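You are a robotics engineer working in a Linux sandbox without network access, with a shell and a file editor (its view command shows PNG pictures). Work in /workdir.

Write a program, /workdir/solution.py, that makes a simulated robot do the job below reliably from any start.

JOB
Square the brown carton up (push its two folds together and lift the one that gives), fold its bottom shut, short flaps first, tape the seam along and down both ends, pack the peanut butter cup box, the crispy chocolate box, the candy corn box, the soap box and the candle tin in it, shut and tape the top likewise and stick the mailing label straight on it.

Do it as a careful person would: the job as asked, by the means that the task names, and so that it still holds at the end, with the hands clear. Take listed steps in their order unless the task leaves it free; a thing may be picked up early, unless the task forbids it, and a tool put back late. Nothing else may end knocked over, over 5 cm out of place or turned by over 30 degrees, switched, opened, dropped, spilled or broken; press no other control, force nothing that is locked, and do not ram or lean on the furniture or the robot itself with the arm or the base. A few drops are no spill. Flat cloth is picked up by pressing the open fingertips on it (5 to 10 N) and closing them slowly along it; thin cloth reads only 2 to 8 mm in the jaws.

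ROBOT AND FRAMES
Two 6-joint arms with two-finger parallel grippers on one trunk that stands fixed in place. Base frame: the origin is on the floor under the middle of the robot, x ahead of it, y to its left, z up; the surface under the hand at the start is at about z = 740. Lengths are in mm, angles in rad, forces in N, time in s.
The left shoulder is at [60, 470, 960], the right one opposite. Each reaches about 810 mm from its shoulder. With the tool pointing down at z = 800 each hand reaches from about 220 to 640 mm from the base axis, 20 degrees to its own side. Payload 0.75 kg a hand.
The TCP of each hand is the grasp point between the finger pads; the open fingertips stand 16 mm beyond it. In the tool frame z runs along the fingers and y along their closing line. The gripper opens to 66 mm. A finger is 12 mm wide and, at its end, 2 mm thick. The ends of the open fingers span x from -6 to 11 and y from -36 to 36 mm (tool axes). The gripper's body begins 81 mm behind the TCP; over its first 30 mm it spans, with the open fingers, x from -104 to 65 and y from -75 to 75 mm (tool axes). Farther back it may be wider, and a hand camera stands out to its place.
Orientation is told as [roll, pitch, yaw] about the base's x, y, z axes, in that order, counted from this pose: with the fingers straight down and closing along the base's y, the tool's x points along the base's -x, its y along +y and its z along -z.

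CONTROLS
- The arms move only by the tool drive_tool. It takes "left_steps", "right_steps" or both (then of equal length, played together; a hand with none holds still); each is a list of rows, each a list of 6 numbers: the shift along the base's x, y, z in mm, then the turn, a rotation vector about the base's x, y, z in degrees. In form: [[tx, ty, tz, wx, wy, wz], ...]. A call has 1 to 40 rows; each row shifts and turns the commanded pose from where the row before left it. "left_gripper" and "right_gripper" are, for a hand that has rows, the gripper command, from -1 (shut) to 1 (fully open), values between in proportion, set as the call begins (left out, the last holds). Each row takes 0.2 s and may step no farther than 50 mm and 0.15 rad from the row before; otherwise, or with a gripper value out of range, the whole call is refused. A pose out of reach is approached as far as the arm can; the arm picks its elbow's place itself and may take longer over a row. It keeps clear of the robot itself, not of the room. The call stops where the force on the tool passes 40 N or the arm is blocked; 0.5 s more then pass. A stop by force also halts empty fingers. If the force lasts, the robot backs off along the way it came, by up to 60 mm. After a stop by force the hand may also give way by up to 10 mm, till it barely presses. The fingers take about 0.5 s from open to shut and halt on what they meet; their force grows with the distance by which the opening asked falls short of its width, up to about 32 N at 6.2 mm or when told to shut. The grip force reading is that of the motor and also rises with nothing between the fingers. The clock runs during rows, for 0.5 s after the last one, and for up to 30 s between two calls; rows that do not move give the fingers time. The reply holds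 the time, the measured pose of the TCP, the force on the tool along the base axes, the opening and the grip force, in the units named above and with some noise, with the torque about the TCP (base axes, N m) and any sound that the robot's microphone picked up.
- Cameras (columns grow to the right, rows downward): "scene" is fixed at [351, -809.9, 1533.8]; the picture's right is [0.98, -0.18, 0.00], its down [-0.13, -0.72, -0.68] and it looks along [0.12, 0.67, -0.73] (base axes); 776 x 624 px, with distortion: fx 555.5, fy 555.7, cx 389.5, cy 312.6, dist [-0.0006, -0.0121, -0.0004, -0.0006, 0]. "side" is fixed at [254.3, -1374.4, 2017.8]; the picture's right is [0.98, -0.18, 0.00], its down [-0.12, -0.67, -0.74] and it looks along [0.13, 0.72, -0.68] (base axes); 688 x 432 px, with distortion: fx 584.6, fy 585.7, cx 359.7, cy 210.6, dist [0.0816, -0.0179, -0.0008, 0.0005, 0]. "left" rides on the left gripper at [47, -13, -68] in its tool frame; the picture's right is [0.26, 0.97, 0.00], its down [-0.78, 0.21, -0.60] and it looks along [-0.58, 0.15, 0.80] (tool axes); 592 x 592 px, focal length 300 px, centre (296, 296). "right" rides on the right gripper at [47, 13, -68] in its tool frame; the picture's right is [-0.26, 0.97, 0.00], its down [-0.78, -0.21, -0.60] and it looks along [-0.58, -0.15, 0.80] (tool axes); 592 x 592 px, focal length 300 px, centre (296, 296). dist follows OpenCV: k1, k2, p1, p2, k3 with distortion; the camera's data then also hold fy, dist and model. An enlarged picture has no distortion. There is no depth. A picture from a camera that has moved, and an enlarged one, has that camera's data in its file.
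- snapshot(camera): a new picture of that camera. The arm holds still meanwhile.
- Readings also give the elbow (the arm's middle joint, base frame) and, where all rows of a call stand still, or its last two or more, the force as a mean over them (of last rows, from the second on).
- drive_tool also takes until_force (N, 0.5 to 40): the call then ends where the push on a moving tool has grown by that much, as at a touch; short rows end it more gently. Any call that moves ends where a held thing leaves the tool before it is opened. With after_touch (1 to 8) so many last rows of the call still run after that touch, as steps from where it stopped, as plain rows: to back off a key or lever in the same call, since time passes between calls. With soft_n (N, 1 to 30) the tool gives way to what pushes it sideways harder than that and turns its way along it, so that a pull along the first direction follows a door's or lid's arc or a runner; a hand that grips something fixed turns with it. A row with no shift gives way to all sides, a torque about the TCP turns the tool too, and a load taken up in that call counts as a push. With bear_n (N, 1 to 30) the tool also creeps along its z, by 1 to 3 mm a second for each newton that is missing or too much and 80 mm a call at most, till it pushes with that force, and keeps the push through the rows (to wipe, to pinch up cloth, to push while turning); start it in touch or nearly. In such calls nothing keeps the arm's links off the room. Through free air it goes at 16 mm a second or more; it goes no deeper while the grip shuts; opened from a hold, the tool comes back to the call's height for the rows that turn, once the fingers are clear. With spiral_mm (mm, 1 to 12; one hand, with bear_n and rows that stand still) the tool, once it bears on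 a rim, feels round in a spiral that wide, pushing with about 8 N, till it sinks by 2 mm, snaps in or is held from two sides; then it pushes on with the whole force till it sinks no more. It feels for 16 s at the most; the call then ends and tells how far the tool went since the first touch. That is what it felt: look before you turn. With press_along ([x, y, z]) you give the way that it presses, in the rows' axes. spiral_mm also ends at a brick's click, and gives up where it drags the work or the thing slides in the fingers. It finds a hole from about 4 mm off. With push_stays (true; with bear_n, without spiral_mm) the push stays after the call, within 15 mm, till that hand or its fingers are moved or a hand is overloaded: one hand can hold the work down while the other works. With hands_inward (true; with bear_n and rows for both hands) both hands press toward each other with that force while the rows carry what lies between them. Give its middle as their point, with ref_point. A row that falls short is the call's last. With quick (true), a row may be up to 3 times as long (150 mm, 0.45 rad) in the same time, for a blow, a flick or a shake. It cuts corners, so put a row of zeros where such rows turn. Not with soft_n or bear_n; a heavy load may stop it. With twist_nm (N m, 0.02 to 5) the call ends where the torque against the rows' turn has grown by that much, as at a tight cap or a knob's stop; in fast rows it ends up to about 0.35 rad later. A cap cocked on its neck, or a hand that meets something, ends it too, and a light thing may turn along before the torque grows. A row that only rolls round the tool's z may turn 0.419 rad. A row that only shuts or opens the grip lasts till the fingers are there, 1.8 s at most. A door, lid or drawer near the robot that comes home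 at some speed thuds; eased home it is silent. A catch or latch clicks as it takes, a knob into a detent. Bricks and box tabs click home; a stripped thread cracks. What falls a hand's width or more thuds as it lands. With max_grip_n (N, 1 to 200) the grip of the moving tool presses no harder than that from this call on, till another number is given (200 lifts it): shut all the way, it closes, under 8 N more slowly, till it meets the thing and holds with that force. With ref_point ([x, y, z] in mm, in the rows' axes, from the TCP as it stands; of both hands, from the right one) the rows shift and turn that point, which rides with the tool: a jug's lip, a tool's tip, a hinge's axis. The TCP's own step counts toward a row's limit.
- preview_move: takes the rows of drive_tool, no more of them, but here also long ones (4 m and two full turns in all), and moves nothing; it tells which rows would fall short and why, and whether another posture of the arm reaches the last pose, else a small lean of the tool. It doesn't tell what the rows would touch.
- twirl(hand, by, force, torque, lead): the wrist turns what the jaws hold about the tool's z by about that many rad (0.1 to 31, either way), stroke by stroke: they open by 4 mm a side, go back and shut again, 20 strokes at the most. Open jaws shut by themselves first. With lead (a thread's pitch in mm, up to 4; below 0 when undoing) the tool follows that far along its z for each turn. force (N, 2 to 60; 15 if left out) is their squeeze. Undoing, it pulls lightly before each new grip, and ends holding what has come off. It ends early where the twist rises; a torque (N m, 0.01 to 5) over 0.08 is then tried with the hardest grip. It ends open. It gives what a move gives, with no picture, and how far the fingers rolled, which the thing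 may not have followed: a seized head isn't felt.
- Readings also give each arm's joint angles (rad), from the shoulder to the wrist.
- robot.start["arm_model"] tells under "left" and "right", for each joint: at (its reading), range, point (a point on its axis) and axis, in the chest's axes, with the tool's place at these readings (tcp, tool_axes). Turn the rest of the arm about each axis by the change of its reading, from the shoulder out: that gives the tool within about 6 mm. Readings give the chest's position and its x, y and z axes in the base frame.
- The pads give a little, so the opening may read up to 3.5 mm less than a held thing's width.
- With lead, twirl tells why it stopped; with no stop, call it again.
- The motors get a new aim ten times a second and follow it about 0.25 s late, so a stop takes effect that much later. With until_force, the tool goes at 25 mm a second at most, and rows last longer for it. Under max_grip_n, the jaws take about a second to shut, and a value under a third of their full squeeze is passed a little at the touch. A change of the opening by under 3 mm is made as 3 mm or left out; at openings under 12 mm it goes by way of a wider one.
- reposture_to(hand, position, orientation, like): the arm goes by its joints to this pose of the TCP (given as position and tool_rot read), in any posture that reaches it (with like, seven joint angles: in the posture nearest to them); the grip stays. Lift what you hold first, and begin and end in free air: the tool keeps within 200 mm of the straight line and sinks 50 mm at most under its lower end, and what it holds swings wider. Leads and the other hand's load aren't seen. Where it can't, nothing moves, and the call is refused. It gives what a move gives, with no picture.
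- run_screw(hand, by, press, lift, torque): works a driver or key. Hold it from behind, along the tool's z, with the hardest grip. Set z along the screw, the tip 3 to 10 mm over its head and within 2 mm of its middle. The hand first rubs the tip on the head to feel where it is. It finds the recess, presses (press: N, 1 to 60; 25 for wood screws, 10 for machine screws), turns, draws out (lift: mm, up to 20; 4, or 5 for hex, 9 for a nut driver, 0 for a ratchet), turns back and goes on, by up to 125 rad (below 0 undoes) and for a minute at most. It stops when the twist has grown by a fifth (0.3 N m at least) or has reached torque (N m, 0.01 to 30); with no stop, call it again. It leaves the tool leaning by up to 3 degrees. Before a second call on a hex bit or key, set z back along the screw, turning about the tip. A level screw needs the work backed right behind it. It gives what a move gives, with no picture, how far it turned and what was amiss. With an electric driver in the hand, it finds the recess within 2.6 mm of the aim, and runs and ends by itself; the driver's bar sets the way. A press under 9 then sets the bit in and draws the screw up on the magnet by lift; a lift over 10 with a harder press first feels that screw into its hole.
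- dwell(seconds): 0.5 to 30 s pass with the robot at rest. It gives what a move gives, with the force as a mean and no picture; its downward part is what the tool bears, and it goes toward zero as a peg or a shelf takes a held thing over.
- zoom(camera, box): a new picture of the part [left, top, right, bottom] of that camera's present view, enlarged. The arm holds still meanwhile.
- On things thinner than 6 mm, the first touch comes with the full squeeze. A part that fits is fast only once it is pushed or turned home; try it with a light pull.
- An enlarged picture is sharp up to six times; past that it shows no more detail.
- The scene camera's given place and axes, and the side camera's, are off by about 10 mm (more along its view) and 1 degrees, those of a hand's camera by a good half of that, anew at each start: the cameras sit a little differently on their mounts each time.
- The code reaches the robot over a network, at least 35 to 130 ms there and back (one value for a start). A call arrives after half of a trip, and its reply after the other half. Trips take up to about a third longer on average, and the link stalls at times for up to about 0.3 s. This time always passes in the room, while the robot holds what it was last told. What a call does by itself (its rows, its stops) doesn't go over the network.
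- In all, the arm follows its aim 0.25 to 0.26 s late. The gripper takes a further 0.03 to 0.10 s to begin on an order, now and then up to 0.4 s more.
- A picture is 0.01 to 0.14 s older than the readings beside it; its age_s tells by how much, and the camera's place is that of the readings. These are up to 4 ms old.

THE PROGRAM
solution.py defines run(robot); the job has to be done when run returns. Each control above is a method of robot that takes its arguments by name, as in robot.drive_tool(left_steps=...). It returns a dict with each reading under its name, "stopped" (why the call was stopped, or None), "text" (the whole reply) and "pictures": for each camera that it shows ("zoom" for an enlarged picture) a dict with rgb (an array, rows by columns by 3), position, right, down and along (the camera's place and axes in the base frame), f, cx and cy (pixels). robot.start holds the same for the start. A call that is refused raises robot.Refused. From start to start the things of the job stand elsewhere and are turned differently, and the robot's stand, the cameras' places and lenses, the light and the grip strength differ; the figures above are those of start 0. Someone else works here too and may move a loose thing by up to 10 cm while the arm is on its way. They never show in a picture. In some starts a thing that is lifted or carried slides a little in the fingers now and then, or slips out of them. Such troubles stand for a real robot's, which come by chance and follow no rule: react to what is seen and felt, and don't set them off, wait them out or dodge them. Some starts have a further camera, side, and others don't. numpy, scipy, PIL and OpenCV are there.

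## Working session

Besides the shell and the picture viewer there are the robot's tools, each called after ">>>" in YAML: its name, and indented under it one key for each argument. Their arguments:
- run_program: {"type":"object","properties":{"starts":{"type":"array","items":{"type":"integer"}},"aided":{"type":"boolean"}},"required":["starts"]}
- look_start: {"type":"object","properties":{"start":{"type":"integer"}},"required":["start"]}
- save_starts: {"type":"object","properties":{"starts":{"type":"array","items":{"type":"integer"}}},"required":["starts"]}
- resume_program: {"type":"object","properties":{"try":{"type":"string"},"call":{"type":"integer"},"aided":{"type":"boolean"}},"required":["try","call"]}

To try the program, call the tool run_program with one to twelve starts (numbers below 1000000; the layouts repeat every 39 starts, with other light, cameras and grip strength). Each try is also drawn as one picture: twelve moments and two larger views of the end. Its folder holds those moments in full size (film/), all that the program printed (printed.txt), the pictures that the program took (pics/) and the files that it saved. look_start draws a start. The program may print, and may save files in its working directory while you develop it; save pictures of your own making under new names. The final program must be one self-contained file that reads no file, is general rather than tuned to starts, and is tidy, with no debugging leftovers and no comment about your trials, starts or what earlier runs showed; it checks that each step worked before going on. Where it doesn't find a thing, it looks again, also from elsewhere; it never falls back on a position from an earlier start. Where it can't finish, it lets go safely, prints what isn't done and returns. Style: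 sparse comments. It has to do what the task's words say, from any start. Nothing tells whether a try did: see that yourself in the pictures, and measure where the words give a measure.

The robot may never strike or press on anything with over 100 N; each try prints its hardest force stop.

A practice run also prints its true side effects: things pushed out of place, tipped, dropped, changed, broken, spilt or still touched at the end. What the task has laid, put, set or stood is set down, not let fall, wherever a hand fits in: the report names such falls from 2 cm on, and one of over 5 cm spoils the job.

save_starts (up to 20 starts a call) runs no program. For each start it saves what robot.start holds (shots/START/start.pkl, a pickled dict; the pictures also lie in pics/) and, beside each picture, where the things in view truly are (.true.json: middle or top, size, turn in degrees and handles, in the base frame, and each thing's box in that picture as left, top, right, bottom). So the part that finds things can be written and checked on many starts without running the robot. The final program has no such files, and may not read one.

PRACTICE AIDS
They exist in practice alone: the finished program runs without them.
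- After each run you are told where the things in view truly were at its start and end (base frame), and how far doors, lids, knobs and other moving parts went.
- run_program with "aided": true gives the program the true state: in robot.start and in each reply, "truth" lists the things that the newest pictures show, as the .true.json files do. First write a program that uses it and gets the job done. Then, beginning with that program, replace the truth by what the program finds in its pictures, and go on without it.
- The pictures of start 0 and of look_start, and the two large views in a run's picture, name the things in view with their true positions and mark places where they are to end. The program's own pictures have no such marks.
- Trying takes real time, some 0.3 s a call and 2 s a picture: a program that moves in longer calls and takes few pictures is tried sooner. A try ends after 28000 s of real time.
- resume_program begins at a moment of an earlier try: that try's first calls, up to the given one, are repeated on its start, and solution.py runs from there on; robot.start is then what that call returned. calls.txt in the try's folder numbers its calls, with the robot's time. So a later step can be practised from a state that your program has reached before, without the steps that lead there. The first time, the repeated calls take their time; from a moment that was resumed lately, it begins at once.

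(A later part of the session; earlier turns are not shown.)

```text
start 266: the program ran to its end; ended at 1059 s after 546 calls; force stops 0; side effects: none; picture: runs/146_start266/film.png
truly, at the start (base frame, mm): brown carton middle [451.0, 26.0, 742.0], turned -101.0 degrees; peanut butter cup box middle [360.0, 431.0, 760.0], turned 133.0 degrees; brown carton inside top [407.0, 35.0, 828.0], turned -101.0 degrees; crispy chocolate box middle [429.0, 494.0, 759.0], turned 135.0 degrees; candy corn box middle [452.0, 331.0, 761.0], turned 130.0 degrees; soap box middle [517.0, 398.0, 761.0], turned 133.0 degrees; candle tin middle [552.0, 304.0, 764.0], turned 43.0 degrees; mailing label middle [424.0, -491.0, 821.0], turned -92.0 degrees; brown carton back bottom flap middle [326.0, -122.0, 752.0], turned to 0.0 degrees (shut 90.0, open 0.0); brown carton back wall middle [418.0, -140.0, 752.0], turned to 178.0 degrees (shut 90.0, open 0.0); brown carton right bottom flap middle [323.0, -157.0, 745.0], turned to -0.0 degrees (shut 90.0, open 0.0); brown carton front bottom flap middle [359.0, 45.0, 742.0], turned to 0.0 degrees (shut 90.0, open 0.0); treat board middle [458.0, 391.0, 743.0], turned 43.0 degrees; brown carton right wall middle [411.0, -175.0, 745.0], turned to 2.0 degrees (shut 90.0, open 0.0); brown carton left bottom flap middle [370.0, 79.0, 749.0], turned to 0.0 degrees (shut 90.0, open 0.0); brown carton left wall middle [458.0, 61.0, 749.0], turned to 2.0 degrees (shut 90.0, open 0.0)
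truly, at the end (base frame, mm): brown carton middle [421.0, 64.0, 792.0], turned -30.0 degrees; peanut butter cup box middle [337.0, -30.0, 761.0], turned 152.0 degrees; brown carton inside top [378.0, -11.0, 748.0], turned -30.0 degrees; crispy chocolate box middle [363.0, 43.0, 760.0], turned 152.0 degrees; candy corn box middle [362.0, 42.0, 788.0], turned 151.0 degrees; soap box middle [309.0, -13.0, 792.0], turned 151.0 degrees; candle tin middle [369.0, -43.0, 791.0], turned 33.0 degrees; mailing label middle [365.0, -52.0, 845.0], turned 60.0 degrees; brown carton back top flap middle [362.0, -52.0, 843.0], turned to 90.1 degrees (shut 90.0, open 0.0); brown carton left top flap middle [313.0, 28.0, 839.0], turned to 89.9 degrees (shut 90.0, open 0.0); brown carton front top flap middle [400.0, 27.0, 843.0], turned to 90.1 degrees (shut 90.0, open 0.0); brown carton back wall middle [340.0, -90.0, 792.0], turned to 92.2 degrees (shut 90.0, open 0.0); brown carton right top flap middle [448.0, -53.0, 836.0], turned to 94.1 degrees (shut 90.0, open 0.0); brown carton left wall middle [275.0, 48.0, 792.0], turned to 87.8 degrees (shut 90.0, open 0.0); brown carton right wall middle [486.0, -74.0, 792.0], turned to 87.8 degrees (shut 90.0, open 0.0); brown carton left bottom flap middle [313.0, 28.0, 745.0], turned to 89.7 degrees (shut 90.0, open 0.0)
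truly, parts that move: brown carton back bottom flap turns from 90 (shut) to 0 (open) degrees: 0 at the start, 0 to 90.6 on the way, 90 at the end; brown carton back wall turns from 90 (shut) to 0 (open) degrees: 178 at the start, 45 to 178 on the way, 92.2 at the end; brown carton right bottom flap turns from 90 (shut) to 0 (open) degrees: -0 at the start, -0.7 to 156.5 on the way, 90.5 at the end; brown carton front bottom flap turns from 90 (shut) to 0 (open) degrees: 0 at the start, 0 to 90.6 on the way, 90 at the end; brown carton right wall turns from 90 (shut) to 0 (open) degrees: 2 at the start, 2 to 135 on the way, 87.8 at the end; brown carton left bottom flap turns from 90 (shut) to 0 (open) degrees: 0 at the start, -0.8 to 157 on the way, 89.7 at the end; brown carton left wall turns from 90 (shut) to 0 (open) degrees: 2 at the start, 2 to 135 on the way, 87.8 at the end; brown carton back top flap turns from 90 (shut) to 0 (open) degrees: 0 at the start, -0.3 to 90.3 on the way, 90.1 at the end
The label is 0.7 degrees off straight.
The job is done.

start 267: the program ran to its end; ended at 1048 s after 539 calls; force stops 0; side effects: none; picture: runs/146_start267/film.png
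truly, at the start (base frame, mm): brown carton middle [431.0, 67.0, 742.0], turned -112.0 degrees; peanut butter cup box middle [551.0, 517.0, 760.0], turned 16.0 degrees; brown carton inside top [390.0, 84.0, 828.0], turned -112.0 degrees; crispy chocolate box middle [576.0, 427.0, 759.0], turned 18.0 degrees; candy corn box middle [421.0, 479.0, 761.0], turned 13.0 degrees; soap box middle [451.0, 391.0, 761.0], turned 16.0 degrees; candle tin middle [351.0, 402.0, 764.0], turned -74.0 degrees; mailing label middle [400.0, -462.0, 821.0], turned -101.0 degrees; brown carton back bottom flap middle [280.0, -54.0, 752.0], turned to 0.0 degrees (shut 90.0, open 0.0); brown carton right bottom flap middle [270.0, -88.0, 745.0], turned to -0.0 degrees (shut 90.0, open 0.0); brown carton back wall middle [367.0, -90.0, 752.0], turned to 178.0 degrees (shut 90.0, open 0.0); brown carton front bottom flap middle [345.0, 103.0, 742.0], turned to 0.0 degrees (shut 90.0, open 0.0); brown carton left bottom flap middle [362.0, 134.0, 749.0], turned to 0.0 degrees (shut 90.0, open 0.0); brown carton left wall middle [445.0, 99.0, 749.0], turned to 2.0 degrees (shut 90.0, open 0.0); brown carton back top flap middle [454.0, -126.0, 752.0], turned to 0.0 degrees (shut 90.0, open 0.0); brown carton right top flap middle [437.0, -157.0, 745.0], turned to -0.0 degrees (shut 90.0, open 0.0)
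truly, at the end (base frame, mm): brown carton middle [421.0, 60.0, 792.0], turned -30.0 degrees; peanut butter cup box middle [335.0, -34.0, 761.0], turned -28.0 degrees; brown carton inside top [377.0, -15.0, 748.0], turned -30.0 degrees; crispy chocolate box middle [366.0, 31.0, 760.0], turned -30.0 degrees; candy corn box middle [362.0, 36.0, 788.0], turned -30.0 degrees; soap box middle [311.0, -12.0, 792.0], turned -30.0 degrees; candle tin middle [367.0, -48.0, 791.0], turned -91.0 degrees; mailing label middle [369.0, -56.0, 845.0], turned 62.0 degrees; brown carton back top flap middle [361.0, -56.0, 843.0], turned to 90.2 degrees (shut 90.0, open 0.0); brown carton left top flap middle [313.0, 25.0, 839.0], turned to 89.9 degrees (shut 90.0, open 0.0); brown carton front top flap middle [399.0, 23.0, 843.0], turned to 90.2 degrees (shut 90.0, open 0.0); brown carton back wall middle [339.0, -93.0, 792.0], turned to 92.2 degrees (shut 90.0, open 0.0); brown carton right top flap middle [447.0, -58.0, 836.0], turned to 94.6 degrees (shut 90.0, open 0.0); brown carton left wall middle [275.0, 45.0, 792.0], turned to 87.8 degrees (shut 90.0, open 0.0); brown carton right wall middle [485.0, -78.0, 792.0], turned to 87.8 degrees (shut 90.0, open 0.0); brown carton left bottom flap middle [313.0, 25.0, 745.0], turned to 89.7 degrees (shut 90.0, open 0.0)
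truly, parts that move: brown carton back bottom flap turns from 90 (shut) to 0 (open) degrees: 0 at the start, 0 to 90.5 on the way, 90 at the end; brown carton right bottom flap turns from 90 (shut) to 0 (open) degrees: -0 at the start, -0.4 to 157 on the way, 90.9 at the end; brown carton back wall turns from 90 (shut) to 0 (open) degrees: 178 at the start, 45 to 178 on the way, 92.2 at the end; brown carton front bottom flap turns from 90 (shut) to 0 (open) degrees: 0 at the start, 0 to 90.5 on the way, 90 at the end; brown carton left bottom flap turns from 90 (shut) to 0 (open) degrees: 0 at the start, -0.6 to 155.2 on the way, 89.7 at the end; brown carton left wall turns from 90 (shut) to 0 (open) degrees: 2 at the start, 2 to 135 on the way, 87.8 at the end; brown carton back top flap turns from 90 (shut) to 0 (open) degrees: 0 at the start, -1.3 to 90.3 on the way, 90.2 at the end; brown carton right top flap turns from 90 (shut) to 0 (open) degrees: -0 at the start, -0.3 to 156.6 on the way, 94.6 at the end
The label is 1.6 degrees off straight.
The job is done.

start 268: the program ran to its end; ended at 1100 s after 590 calls; force stops 0; side effects: none; picture: runs/146_start268/film.png
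truly, at the start (base frame, mm): brown carton middle [364.0, 151.0, 742.0], turned -66.0 degrees; peanut butter cup box middle [626.0, 501.0, 760.0], turned -10.0 degrees; brown carton inside top [323.0, 133.0, 829.0], turned -66.0 degrees; crispy chocolate box middle [611.0, 409.0, 759.0], turned -8.0 degrees; candy corn box middle [493.0, 523.0, 761.0], turned -13.0 degrees; soap box middle [482.0, 431.0, 761.0], turned -10.0 degrees; candle tin middle [397.0, 484.0, 764.0], turned -100.0 degrees; mailing label middle [448.0, -359.0, 821.0], turned -80.0 degrees; brown carton back bottom flap middle [348.0, -43.0, 752.0], turned to 0.0 degrees (shut 90.0, open 0.0); brown carton front bottom flap middle [278.0, 112.0, 742.0], turned to -0.0 degrees (shut 90.0, open 0.0); brown carton left bottom flap middle [267.0, 146.0, 749.0], turned to 0.0 degrees (shut 90.0, open 0.0); brown carton back wall middle [433.0, -4.0, 752.0], turned to 178.0 degrees (shut 90.0, open 0.0); brown carton left wall middle [349.0, 183.0, 749.0], turned to 2.0 degrees (shut 90.0, open 0.0); brown carton back top flap middle [519.0, 34.0, 752.0], turned to 0.0 degrees (shut 90.0, open 0.0); brown carton front top flap middle [449.0, 189.0, 742.0], turned to 0.1 degrees (shut 90.0, open 0.0); brown carton left top flap middle [432.0, 220.0, 749.0], turned to 0.0 degrees (shut 90.0, open 0.0)
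truly, at the end (base frame, mm): brown carton middle [407.0, 85.0, 792.0], turned -26.0 degrees; peanut butter cup box middle [331.0, -19.0, 760.0], turned -23.0 degrees; brown carton inside top [369.0, 7.0, 748.0], turned -26.0 degrees; crispy chocolate box middle [350.0, 57.0, 760.0], turned -26.0 degrees; candy corn box middle [352.0, 58.0, 788.0], turned -25.0 degrees; soap box middle [299.0, 6.0, 792.0], turned -27.0 degrees; candle tin middle [364.0, -27.0, 791.0], turned -127.0 degrees; mailing label middle [355.0, -28.0, 845.0], turned 63.0 degrees; brown carton back top flap middle [355.0, -35.0, 843.0], turned to 90.2 degrees (shut 90.0, open 0.0); brown carton left top flap middle [301.0, 42.0, 839.0], turned to 89.9 degrees (shut 90.0, open 0.0); brown carton front top flap middle [388.0, 46.0, 843.0], turned to 90.2 degrees (shut 90.0, open 0.0); brown carton back wall middle [336.0, -73.0, 792.0], turned to 92.2 degrees (shut 90.0, open 0.0); brown carton right top flap middle [441.0, -30.0, 839.0], turned to 90.1 degrees (shut 90.0, open 0.0); brown carton left wall middle [262.0, 60.0, 792.0], turned to 87.8 degrees (shut 90.0, open 0.0); black tape gun middle [419.0, -221.0, 775.0], turned 10.0 degrees; brown carton right wall middle [481.0, -48.0, 792.0], turned to 87.8 degrees (shut 90.0, open 0.0)
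truly, parts that move: brown carton back bottom flap turns from 90 (shut) to 0 (open) degrees: 0 at the start, -0.9 to 90.4 on the way, 90 at the end; brown carton front bottom flap turns from 90 (shut) to 0 (open) degrees: -0 at the start, -0 to 90.5 on the way, 90 at the end; brown carton left bottom flap turns from 90 (shut) to 0 (open) degrees: 0 at the start, -0.1 to 154.6 on the way, 89.7 at the end; brown carton back wall turns from 90 (shut) to 0 (open) degrees: 178 at the start, 45 to 178 on the way, 92.2 at the end; brown carton left wall turns from 90 (shut) to 0 (open) degrees: 2 at the start, 2 to 135 on the way, 87.8 at the end; brown carton back top flap turns from 90 (shut) to 0 (open) degrees: 0 at the start, -1.1 to 90.3 on the way, 90.2 at the end; brown carton front top flap turns from 90 (shut) to 0 (open) degrees: 0.1 at the start, -0.5 to 90.3 on the way, 90.2 at the end; brown carton left top flap turns from 90 (shut) to 0 (open) degrees: 0 at the start, -0.1 to 99.9 on the way, 89.9 at the end
The label is 0.3 degrees off straight.
The job is done.

start 269: the program ran to its end; ended at 1125 s after 589 calls; force stops 0; side effects: none; picture: runs/146_start269/film.png
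truly, at the start (base frame, mm): brown carton middle [489.0, 175.0, 742.0], turned -90.0 degrees; peanut butter cup box middle [438.0, 590.0, 760.0], turned 101.0 degrees; brown carton inside top [444.0, 175.0, 828.0], turned -90.0 degrees; crispy chocolate box middle [529.0, 609.0, 759.0], turned 103.0 degrees; candy corn box middle [465.0, 458.0, 761.0], turned 98.0 degrees; soap box middle [555.0, 481.0, 761.0], turned 101.0 degrees; candle tin middle [536.0, 383.0, 764.0], turned 11.0 degrees; mailing label middle [514.0, -369.0, 821.0], turned -90.0 degrees; brown carton back bottom flap middle [395.0, 5.0, 752.0], turned to 0.0 degrees (shut 90.0, open 0.0); brown carton back wall middle [489.0, 5.0, 752.0], turned to 178.0 degrees (shut 90.0, open 0.0); brown carton front bottom flap middle [395.0, 175.0, 742.0], turned to 0.0 degrees (shut 90.0, open 0.0); brown carton left bottom flap middle [399.0, 210.0, 749.0], turned to 0.0 degrees (shut 90.0, open 0.0); brown carton back top flap middle [583.0, 5.0, 752.0], turned to 0.0 degrees (shut 90.0, open 0.0); brown carton left wall middle [489.0, 210.0, 749.0], turned to 2.0 degrees (shut 90.0, open 0.0); black tape gun middle [507.0, -227.0, 775.0], turned 0.0 degrees; brown carton front top flap middle [583.0, 175.0, 742.0], turned to 0.0 degrees (shut 90.0, open 0.0)
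truly, at the end (base frame, mm): brown carton middle [347.0, -86.0, 876.0], turned -28.0 degrees; peanut butter cup box middle [438.0, 590.0, 760.0], turned 101.0 degrees; brown carton inside top [387.0, -10.0, 921.0], turned -28.0 degrees; crispy chocolate box middle [529.0, 609.0, 759.0], turned 103.0 degrees; candy corn box middle [465.0, 458.0, 761.0], turned 98.0 degrees; soap box middle [555.0, 481.0, 761.0], turned 101.0 degrees; candle tin middle [536.0, 383.0, 764.0], turned 11.0 degrees; mailing label middle [514.0, -369.0, 821.0], turned -90.0 degrees; brown carton front bottom flap middle [367.0, -48.0, 927.0], turned to 90.2 degrees (shut 90.0, open 0.0); brown carton left bottom flap middle [320.0, 24.0, 921.0], turned to 92.8 degrees (shut 90.0, open 0.0); brown carton back bottom flap middle [414.0, 26.0, 927.0], turned to 90.3 degrees (shut 90.0, open 0.0); brown carton right bottom flap middle [461.0, -46.0, 921.0], turned to 92.4 degrees (shut 90.0, open 0.0); brown carton left wall middle [283.0, 46.0, 876.0], turned to 87.7 degrees (shut 90.0, open 0.0); brown carton back wall middle [434.0, 64.0, 876.0], turned to 92.3 degrees (shut 90.0, open 0.0); brown carton right wall middle [498.0, -68.0, 876.0], turned to 87.7 degrees (shut 90.0, open 0.0); brown carton front top flap middle [347.0, -86.0, 783.0], turned to 0.5 degrees (shut 90.0, open 0.0)
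truly, parts that move: brown carton back bottom flap turns from 90 (shut) to 0 (open) degrees: 0 at the start, 0 to 90.5 on the way, 90.3 at the end; brown carton back wall turns from 90 (shut) to 0 (open) degrees: 178 at the start, 45 to 178 on the way, 92.3 at the end; brown carton front bottom flap turns from 90 (shut) to 0 (open) degrees: 0 at the start, 0 to 90.5 on the way, 90.2 at the end; brown carton left bottom flap turns from 90 (shut) to 0 (open) degrees: 0 at the start, 0 to 154.8 on the way, 92.8 at the end; brown carton back top flap turns from 90 (shut) to 0 (open) degrees: 0 at the start, -0.8 to 1 on the way, 0.4 at the end; brown carton left wall turns from 90 (shut) to 0 (open) degrees: 2 at the start, 2 to 135 on the way, 87.7 at the end; brown carton front top flap turns from 90 (shut) to 0 (open) degrees: 0 at the start, -0.7 to 3.3 on the way, 0.5 at the end; brown carton left top flap turns from 90 (shut) to 0 (open) degrees: 0 at the start, -1.2 to 0 on the way, -0.8 at the end
Trying to tape the bottom: the roller has left its track
Trying to tape the bottom: the roller has left its track
Trying to tape the bottom: the roller has left its track
Trying to tape the bottom: stopped in row 11 (right hand): the held thing left the tool; the commanded pose is now the measured one
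Trying to tape the bottom: the roller has left its track
Trying to tape the bottom: the roller has left its track
Trying to tape the bottom: stopped in row 10 (right hand): the held thing left the tool; the commanded pose is now the measured one
Not done: tape the bottom, lay the carton on its side, stand it upright, pack the peanut butter cup box, pack the crispy chocolate box, pack the candy corn box, pack the soap box, pack the candle tin, fold the top's short flaps, fold the top's long flaps, tape the top, lay the label on it, press the label down.

start 271: the program ran to its end; ended at 1112 s after 571 calls; force stops 0; side effects: none; picture: runs/146_start271/film.png
truly, at the start (base frame, mm): brown carton middle [389.0, 125.0, 742.0], turned -90.0 degrees; peanut butter cup box middle [607.0, 482.0, 760.0], turned -5.0 degrees; brown carton inside top [344.0, 125.0, 828.0], turned -90.0 degrees; crispy chocolate box middle [600.0, 390.0, 759.0], turned -3.0 degrees; candy corn box middle [473.0, 493.0, 761.0], turned -8.0 degrees; soap box middle [470.0, 400.0, 761.0], turned -5.0 degrees; candle tin middle [380.0, 446.0, 764.0], turned -95.0 degrees; mailing label middle [414.0, -419.0, 821.0], turned -90.0 degrees; brown carton back wall middle [389.0, -45.0, 752.0], turned to 178.0 degrees (shut 90.0, open 0.0); brown carton back bottom flap middle [295.0, -45.0, 752.0], turned to 0.0 degrees (shut 90.0, open 0.0); brown carton right wall middle [389.0, -80.0, 745.0], turned to 2.0 degrees (shut 90.0, open 0.0); brown carton back top flap middle [483.0, -45.0, 752.0], turned to 0.0 degrees (shut 90.0, open 0.0); brown carton front bottom flap middle [295.0, 125.0, 742.0], turned to 0.0 degrees (shut 90.0, open 0.0); brown carton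 right top flap middle [479.0, -80.0, 745.0], turned to -0.0 degrees (shut 90.0, open 0.0); brown carton left wall middle [389.0, 160.0, 749.0], turned to 2.0 degrees (shut 90.0, open 0.0); brown carton left bottom flap middle [299.0, 160.0, 749.0], turned to 0.0 degrees (shut 90.0, open 0.0)
truly, at the end (base frame, mm): brown carton middle [423.0, 64.0, 792.0], turned -30.0 degrees; peanut butter cup box middle [338.0, -36.0, 761.0], turned -27.0 degrees; brown carton inside top [380.0, -11.0, 748.0], turned -30.0 degrees; crispy chocolate box middle [363.0, 40.0, 760.0], turned -29.0 degrees; candy corn box middle [362.0, 43.0, 788.0], turned -29.0 degrees; soap box middle [311.0, -9.0, 792.0], turned -29.0 degrees; candle tin middle [372.0, -42.0, 791.0], turned -124.0 degrees; mailing label middle [367.0, -49.0, 845.0], turned 60.0 degrees; brown carton back top flap middle [364.0, -52.0, 843.0], turned to 90.2 degrees (shut 90.0, open 0.0); brown carton left top flap middle [315.0, 28.0, 839.0], turned to 89.9 degrees (shut 90.0, open 0.0); brown carton front top flap middle [401.0, 27.0, 843.0], turned to 90.2 degrees (shut 90.0, open 0.0); brown carton back wall middle [342.0, -89.0, 792.0], turned to 92.2 degrees (shut 90.0, open 0.0); brown carton right top flap middle [450.0, -53.0, 836.0], turned to 94.0 degrees (shut 90.0, open 0.0); brown carton left wall middle [277.0, 48.0, 792.0], turned to 87.8 degrees (shut 90.0, open 0.0); black tape gun middle [415.0, -280.0, 775.0], turned -1.0 degrees; brown carton right wall middle [488.0, -73.0, 792.0], turned to 87.8 degrees (shut 90.0, open 0.0)
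truly, parts that move: brown carton back wall turns from 90 (shut) to 0 (open) degrees: 178 at the start, 45 to 178 on the way, 92.2 at the end; brown carton back bottom flap turns from 90 (shut) to 0 (open) degrees: 0 at the start, 0 to 90.5 on the way, 90 at the end; brown carton right wall turns from 90 (shut) to 0 (open) degrees: 2 at the start, 2 to 135 on the way, 87.8 at the end; brown carton back top flap turns from 90 (shut) to 0 (open) degrees: 0 at the start, 0 to 90.4 on the way, 90.2 at the end; brown carton front bottom flap turns from 90 (shut) to 0 (open) degrees: 0 at the start, 0 to 90.5 on the way, 90 at the end; brown carton right top flap turns from 90 (shut) to 0 (open) degrees: -0 at the start, -0.6 to 155.6 on the way, 94 at the end; brown carton left wall turns from 90 (shut) to 0 (open) degrees: 2 at the start, 2 to 135 on the way, 87.8 at the end; brown carton left bottom flap turns from 90 (shut) to 0 (open) degrees: 0 at the start, -0.4 to 155.1 on the way, 89.7 at the end
The label is 0.7 degrees off straight.
The job is done.

start 272: the program ran to its end; ended at 1086 s after 558 calls; force stops 0; side effects: none; picture: runs/146_start272/film.png
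truly, at the start (base frame, mm): brown carton middle [391.0, 34.0, 742.0], turned -75.0 degrees; peanut butter cup box middle [645.0, 377.0, 760.0], turned -16.0 degrees; brown carton inside top [348.0, 22.0, 829.0], turned -75.0 degrees; crispy chocolate box middle [619.0, 288.0, 759.0], turned -14.0 degrees; candy corn box middle [515.0, 414.0, 761.0], turned -19.0 degrees; soap box middle [494.0, 323.0, 761.0], turned -16.0 degrees; candle tin middle [415.0, 385.0, 764.0], turned -106.0 degrees; mailing label middle [471.0, -473.0, 821.0], turned -84.0 degrees; brown carton back bottom flap middle [346.0, -155.0, 752.0], turned to 0.0 degrees (shut 90.0, open 0.0); brown carton front bottom flap middle [301.0, 9.0, 742.0], turned to 0.0 degrees (shut 90.0, open 0.0); brown carton back wall middle [436.0, -130.0, 752.0], turned to 178.0 degrees (shut 90.0, open 0.0); brown carton left bottom flap middle [295.0, 44.0, 749.0], turned to 0.0 degrees (shut 90.0, open 0.0); brown carton left wall middle [382.0, 68.0, 749.0], turned to 2.0 degrees (shut 90.0, open 0.0); brown carton right bottom flap middle [359.0, -187.0, 745.0], turned to 0.2 degrees (shut 90.0, open 0.0); brown carton right wall middle [446.0, -164.0, 745.0], turned to 2.0 degrees (shut 90.0, open 0.0); treat board middle [541.0, 360.0, 743.0], turned -106.0 degrees
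truly, at the end (base frame, mm): brown carton middle [436.0, 59.0, 792.0], turned -31.0 degrees; peanut butter cup box middle [348.0, -38.0, 761.0], turned -28.0 degrees; brown carton inside top [392.0, -16.0, 748.0], turned -31.0 degrees; crispy chocolate box middle [376.0, 35.0, 760.0], turned -30.0 degrees; candy corn box middle [377.0, 38.0, 788.0], turned -30.0 degrees; soap box middle [317.0, -8.0, 790.0], turned -31.0 degrees; candle tin middle [375.0, -43.0, 793.0], turned -123.0 degrees; mailing label middle [375.0, -52.0, 845.0], turned 60.0 degrees; brown carton left top flap middle [327.0, 24.0, 839.0], turned to 89.9 degrees (shut 90.0, open 0.0); brown carton back top flap middle [375.0, -57.0, 843.0], turned to 90.1 degrees (shut 90.0, open 0.0); brown carton front top flap middle [414.0, 22.0, 843.0], turned to 90.1 degrees (shut 90.0, open 0.0); brown carton back wall middle [353.0, -94.0, 792.0], turned to 92.2 degrees (shut 90.0, open 0.0); brown carton right top flap middle [461.0, -59.0, 836.0], turned to 93.9 degrees (shut 90.0, open 0.0); brown carton left wall middle [289.0, 44.0, 792.0], turned to 87.8 degrees (shut 90.0, open 0.0); brown carton right wall middle [499.0, -79.0, 792.0], turned to 87.8 degrees (shut 90.0, open 0.0); brown carton left bottom flap middle [327.0, 24.0, 745.0], turned to 89.7 degrees (shut 90.0, open 0.0)
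truly, parts that move: brown carton back bottom flap turns from 90 (shut) to 0 (open) degrees: 0 at the start, 0 to 90.4 on the way, 90 at the end; brown carton front bottom flap turns from 90 (shut) to 0 (open) degrees: 0 at the start, 0 to 90.5 on the way, 90 at the end; brown carton back wall turns from 90 (shut) to 0 (open) degrees: 178 at the start, 45 to 178 on the way, 92.2 at the end; brown carton left bottom flap turns from 90 (shut) to 0 (open) degrees: 0 at the start, -0.7 to 156.7 on the way, 89.7 at the end; brown carton left wall turns from 90 (shut) to 0 (open) degrees: 2 at the start, 2 to 135 on the way, 87.8 at the end; brown carton right bottom flap turns from 90 (shut) to 0 (open) degrees: 0.2 at the start, 0.1 to 155.8 on the way, 90.2 at the end; brown carton right wall turns from 90 (shut) to 0 (open) degrees: 2 at the start, 2 to 135 on the way, 87.8 at the end; brown carton left top flap turns from 90 (shut) to 0 (open) degrees: 0 at the start, -0.3 to 102.5 on the way, 89.9 at the end
The label is 0.4 degrees off straight.
The job is done.

start 312: the program ran to its end; ended at 1085 s after 570 calls; force stops 0; side effects: none; picture: runs/146_start312/film.png
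truly, at the start (base frame, mm): brown carton middle [468.0, 21.0, 742.0], turned -106.0 degrees; peanut butter cup box middle [618.0, 353.0, 760.0], turned -10.0 degrees; brown carton inside top [425.0, 34.0, 828.0], turned -106.0 degrees; crispy chocolate box middle [603.0, 262.0, 759.0], turned -8.0 degrees; candy corn box middle [485.0, 376.0, 761.0], turned -13.0 degrees; soap box middle [474.0, 284.0, 761.0], turned -10.0 degrees; candle tin middle [389.0, 337.0, 764.0], turned -100.0 degrees; mailing label middle [465.0, -544.0, 821.0], turned -96.0 degrees; brown carton back bottom flap middle [330.0, -115.0, 752.0], turned to 0.0 degrees (shut 90.0, open 0.0); brown carton front bottom flap middle [378.0, 48.0, 742.0], turned to 0.0 degrees (shut 90.0, open 0.0); brown carton back wall middle [420.0, -142.0, 752.0], turned to 178.0 degrees (shut 90.0, open 0.0); brown carton left bottom flap middle [391.0, 80.0, 749.0], turned to 0.0 degrees (shut 90.0, open 0.0); brown carton right bottom flap middle [324.0, -150.0, 745.0], turned to -0.0 degrees (shut 90.0, open 0.0); brown carton left wall middle [477.0, 55.0, 749.0], turned to 2.0 degrees (shut 90.0, open 0.0); brown carton right wall middle [410.0, -176.0, 745.0], turned to 2.0 degrees (shut 90.0, open 0.0); brown carton back top flap middle [510.0, -168.0, 752.0], turned to 0.0 degrees (shut 90.0, open 0.0)
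truly, at the end (base frame, mm): brown carton middle [438.0, 56.0, 792.0], turned -31.0 degrees; peanut butter cup box middle [354.0, -37.0, 761.0], turned -29.0 degrees; brown carton inside top [393.0, -18.0, 748.0], turned -31.0 degrees; crispy chocolate box middle [379.0, 32.0, 760.0], turned -30.0 degrees; candy corn box middle [377.0, 35.0, 788.0], turned -28.0 degrees; soap box middle [321.0, -16.0, 792.0], turned -31.0 degrees; candle tin middle [386.0, -49.0, 791.0], turned -108.0 degrees; mailing label middle [378.0, -55.0, 845.0], turned 59.0 degrees; brown carton back top flap middle [376.0, -59.0, 843.0], turned to 90.2 degrees (shut 90.0, open 0.0); brown carton left top flap middle [329.0, 22.0, 839.0], turned to 89.9 degrees (shut 90.0, open 0.0); brown carton front top flap middle [416.0, 19.0, 843.0], turned to 90.2 degrees (shut 90.0, open 0.0); brown carton back wall middle [354.0, -96.0, 792.0], turned to 92.2 degrees (shut 90.0, open 0.0); brown carton right top flap middle [463.0, -61.0, 836.0], turned to 94.5 degrees (shut 90.0, open 0.0); brown carton left wall middle [291.0, 43.0, 792.0], turned to 87.8 degrees (shut 90.0, open 0.0); brown carton right wall middle [501.0, -82.0, 792.0], turned to 87.8 degrees (shut 90.0, open 0.0); brown carton left bottom flap middle [329.0, 22.0, 745.0], turned to 89.7 degrees (shut 90.0, open 0.0)
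truly, parts that move: brown carton back bottom flap turns from 90 (shut) to 0 (open) degrees: 0 at the start, 0 to 90.5 on the way, 90 at the end; brown carton front bottom flap turns from 90 (shut) to 0 (open) degrees: 0 at the start, 0 to 90.5 on the way, 90 at the end; brown carton back wall turns from 90 (shut) to 0 (open) degrees: 178 at the start, 45 to 178 on the way, 92.2 at the end; brown carton left bottom flap turns from 90 (shut) to 0 (open) degrees: 0 at the start, 0 to 155.5 on the way, 89.7 at the end; brown carton right bottom flap turns from 90 (shut) to 0 (open) degrees: -0 at the start, -0 to 155.3 on the way, 90.4 at the end; brown carton left wall turns from 90 (shut) to 0 (open) degrees: 2 at the start, 2 to 135 on the way, 87.8 at the end; brown carton right wall turns from 90 (shut) to 0 (open) degrees: 2 at the start, 2 to 135 on the way, 87.8 at the end; brown carton back top flap turns from 90 (shut) to 0 (open) degrees: 0 at the start, 0 to 90.3 on the way, 90.2 at the end
The label is 0.3 degrees off straight.
The job is done.

start 313: the program ran to its end; ended at 1098 s after 582 calls; force stops 0; side effects: none; picture: runs/146_start313/film.png
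truly, at the start (base frame, mm): brown carton middle [394.0, 102.0, 742.0], turned -74.0 degrees; peanut butter cup box middle [414.0, 394.0, 760.0], turned -176.0 degrees; brown carton inside top [351.0, 90.0, 828.0], turned -74.0 degrees; crispy chocolate box middle [406.0, 487.0, 759.0], turned -174.0 degrees; candy corn box middle [548.0, 404.0, 761.0], turned -179.0 degrees; soap box middle [536.0, 497.0, 761.0], turned -176.0 degrees; candle tin middle [632.0, 466.0, 764.0], turned 94.0 degrees; mailing label middle [442.0, -427.0, 821.0], turned -91.0 degrees; brown carton front bottom flap middle [304.0, 76.0, 742.0], turned to 0.0 degrees (shut 90.0, open 0.0); brown carton back bottom flap middle [352.0, -87.0, 752.0], turned to 0.0 degrees (shut 90.0, open 0.0); brown carton left bottom flap middle [298.0, 110.0, 749.0], turned to 0.0 degrees (shut 90.0, open 0.0); brown carton back wall middle [442.0, -61.0, 752.0], turned to 178.0 degrees (shut 90.0, open 0.0); brown carton left wall middle [384.0, 136.0, 749.0], turned to 2.0 degrees (shut 90.0, open 0.0); brown carton right bottom flap middle [366.0, -120.0, 745.0], turned to -0.0 degrees (shut 90.0, open 0.0); brown carton right wall middle [452.0, -95.0, 745.0], turned to 2.0 degrees (shut 90.0, open 0.0); brown carton front top flap middle [484.0, 129.0, 742.0], turned to 0.0 degrees (shut 90.0, open 0.0)
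truly, at the end (base frame, mm): brown carton middle [437.0, 59.0, 792.0], turned -31.0 degrees; peanut butter cup box middle [354.0, -40.0, 760.0], turned 152.0 degrees; brown carton inside top [393.0, -16.0, 748.0], turned -31.0 degrees; crispy chocolate box middle [378.0, 33.0, 760.0], turned 150.0 degrees; candy corn box middle [381.0, 36.0, 788.0], turned 151.0 degrees; soap box middle [327.0, -16.0, 791.0], turned 150.0 degrees; candle tin middle [383.0, -47.0, 791.0], turned 64.0 degrees; mailing label middle [380.0, -56.0, 845.0], turned 59.0 degrees; brown carton left top flap middle [329.0, 24.0, 839.0], turned to 89.9 degrees (shut 90.0, open 0.0); brown carton back top flap middle [376.0, -57.0, 843.0], turned to 90.2 degrees (shut 90.0, open 0.0); brown carton front top flap middle [415.0, 22.0, 843.0], turned to 90.2 degrees (shut 90.0, open 0.0); brown carton back wall middle [354.0, -94.0, 792.0], turned to 92.2 degrees (shut 90.0, open 0.0); brown carton right top flap middle [463.0, -59.0, 838.0], turned to 91.7 degrees (shut 90.0, open 0.0); brown carton left wall middle [291.0, 45.0, 792.0], turned to 87.8 degrees (shut 90.0, open 0.0); black tape gun middle [442.0, -288.0, 775.0], turned -2.0 degrees; brown carton right wall middle [501.0, -80.0, 792.0], turned to 87.8 degrees (shut 90.0, open 0.0)
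truly, parts that move: brown carton front bottom flap turns from 90 (shut) to 0 (open) degrees: 0 at the start, 0 to 90.5 on the way, 90 at the end; brown carton back bottom flap turns from 90 (shut) to 0 (open) degrees: 0 at the start, 0 to 90.5 on the way, 90 at the end; brown carton left bottom flap turns from 90 (shut) to 0 (open) degrees: 0 at the start, -0.9 to 154.6 on the way, 89.7 at the end; brown carton back wall turns from 90 (shut) to 0 (open) degrees: 178 at the start, 45 to 178 on the way, 92.2 at the end; brown carton left wall turns from 90 (shut) to 0 (open) degrees: 2 at the start, 2 to 135 on the way, 87.8 at the end; brown carton right bottom flap turns from 90 (shut) to 0 (open) degrees: -0 at the start, -0.3 to 155.3 on the way, 90.2 at the end; brown carton right wall turns from 90 (shut) to 0 (open) degrees: 2 at the start, 2 to 135 on the way, 87.8 at the end; brown carton front top flap turns from 90 (shut) to 0 (open) degrees: 0 at the start, -0.8 to 90.3 on the way, 90.2 at the end
The label is 0.3 degrees off straight.
The job is done.

start 314: the program ran to its end; ended at 1118 s after 592 calls; force stops 0; side effects: none; picture: runs/146_start314/film.png
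truly, at the start (base frame, mm): brown carton middle [442.0, 1.0, 742.0], turned -102.0 degrees; peanut butter cup box middle [337.0, 436.0, 760.0], turned 96.0 degrees; brown carton inside top [399.0, 10.0, 828.0], turned -102.0 degrees; crispy chocolate box middle [430.0, 445.0, 759.0], turned 98.0 degrees; candy corn box middle [350.0, 302.0, 761.0], turned 93.0 degrees; soap box middle [442.0, 316.0, 761.0], turned 96.0 degrees; candle tin middle [413.0, 220.0, 764.0], turned 6.0 degrees; mailing label middle [490.0, -537.0, 821.0], turned -79.0 degrees; brown carton back bottom flap middle [314.0, -145.0, 752.0], turned to 0.0 degrees (shut 90.0, open 0.0); brown carton front bottom flap middle [351.0, 21.0, 742.0], turned to 0.0 degrees (shut 90.0, open 0.0); brown carton left bottom flap middle [362.0, 54.0, 749.0], turned to 0.0 degrees (shut 90.0, open 0.0); brown carton back wall middle [406.0, -165.0, 752.0], turned to 178.0 degrees (shut 90.0, open 0.0); brown carton left wall middle [450.0, 35.0, 749.0], turned to 2.0 degrees (shut 90.0, open 0.0); treat board middle [391.0, 346.0, 743.0], turned 6.0 degrees; brown carton back top flap middle [498.0, -185.0, 752.0], turned to 0.0 degrees (shut 90.0, open 0.0); brown carton front top flap middle [534.0, -19.0, 742.0], turned to 0.0 degrees (shut 90.0, open 0.0)
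truly, at the end (base frame, mm): brown carton middle [440.0, 53.0, 792.0], turned -33.0 degrees; peanut butter cup box middle [347.0, -31.0, 761.0], turned 148.0 degrees; brown carton inside top [393.0, -20.0, 748.0], turned -33.0 degrees; crispy chocolate box middle [379.0, 37.0, 760.0], turned 148.0 degrees; candy corn box middle [378.0, 39.0, 788.0], turned 148.0 degrees; soap box middle [320.0, -12.0, 790.0], turned 148.0 degrees; candle tin middle [379.0, -47.0, 793.0], turned -14.0 degrees; mailing label middle [381.0, -57.0, 845.0], turned 57.0 degrees; brown carton left top flap middle [330.0, 23.0, 839.0], turned to 89.9 degrees (shut 90.0, open 0.0); brown carton back top flap middle [375.0, -60.0, 843.0], turned to 90.2 degrees (shut 90.0, open 0.0); brown carton front top flap middle [417.0, 17.0, 843.0], turned to 90.2 degrees (shut 90.0, open 0.0); brown carton back wall middle [351.0, -96.0, 792.0], turned to 92.2 degrees (shut 90.0, open 0.0); brown carton right top flap middle [461.0, -65.0, 837.0], turned to 93.3 degrees (shut 90.0, open 0.0); brown carton left wall middle [293.0, 44.0, 792.0], turned to 87.8 degrees (shut 90.0, open 0.0); brown carton right wall middle [498.0, -87.0, 792.0], turned to 87.8 degrees (shut 90.0, open 0.0); brown carton left bottom flap middle [330.0, 23.0, 745.0], turned to 89.7 degrees (shut 90.0, open 0.0)
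truly, parts that move: brown carton back bottom flap turns from 90 (shut) to 0 (open) degrees: 0 at the start, 0 to 90.5 on the way, 90 at the end; brown carton front bottom flap turns from 90 (shut) to 0 (open) degrees: 0 at the start, 0 to 90.5 on the way, 90 at the end; brown carton left bottom flap turns from 90 (shut) to 0 (open) degrees: 0 at the start, -0.9 to 156.7 on the way, 89.7 at the end; brown carton back wall turns from 90 (shut) to 0 (open) degrees: 178 at the start, 45 to 178 on the way, 92.2 at the end; brown carton left wall turns from 90 (shut) to 0 (open) degrees: 2 at the start, 2 to 135 on the way, 87.8 at the end; brown carton back top flap turns from 90 (shut) to 0 (open) degrees: 0 at the start, -1.3 to 90.3 on the way, 90.2 at the end; brown carton front top flap turns from 90 (shut) to 0 (open) degrees: 0 at the start, 0 to 90.3 on the way, 90.2 at the end; brown carton right wall turns from 90 (shut) to 0 (open) degrees: 2 at the start, 2 to 92.3 on the way, 87.8 at the end
Trying to pack the soap box: the soap box is not to be seen
The label is 1.0 degrees off straight.
The job is done.
```

```bash
cd /workdir && cmp solution.py v/final_v9.py && echo same && python3 dev/ends.py 146 259 260 265 266 267 268 271 272 312 313 314; ls runs/146_start269 | head; wc -l solution.py
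```

```text
same
259 2
260 2
265 2
266 2
267 1
268 2
271 2
272 2
312 2
313 2
314 2
calls.txt
film
film.png
pics
printed.txt
solution.py
2130 solution.py
```

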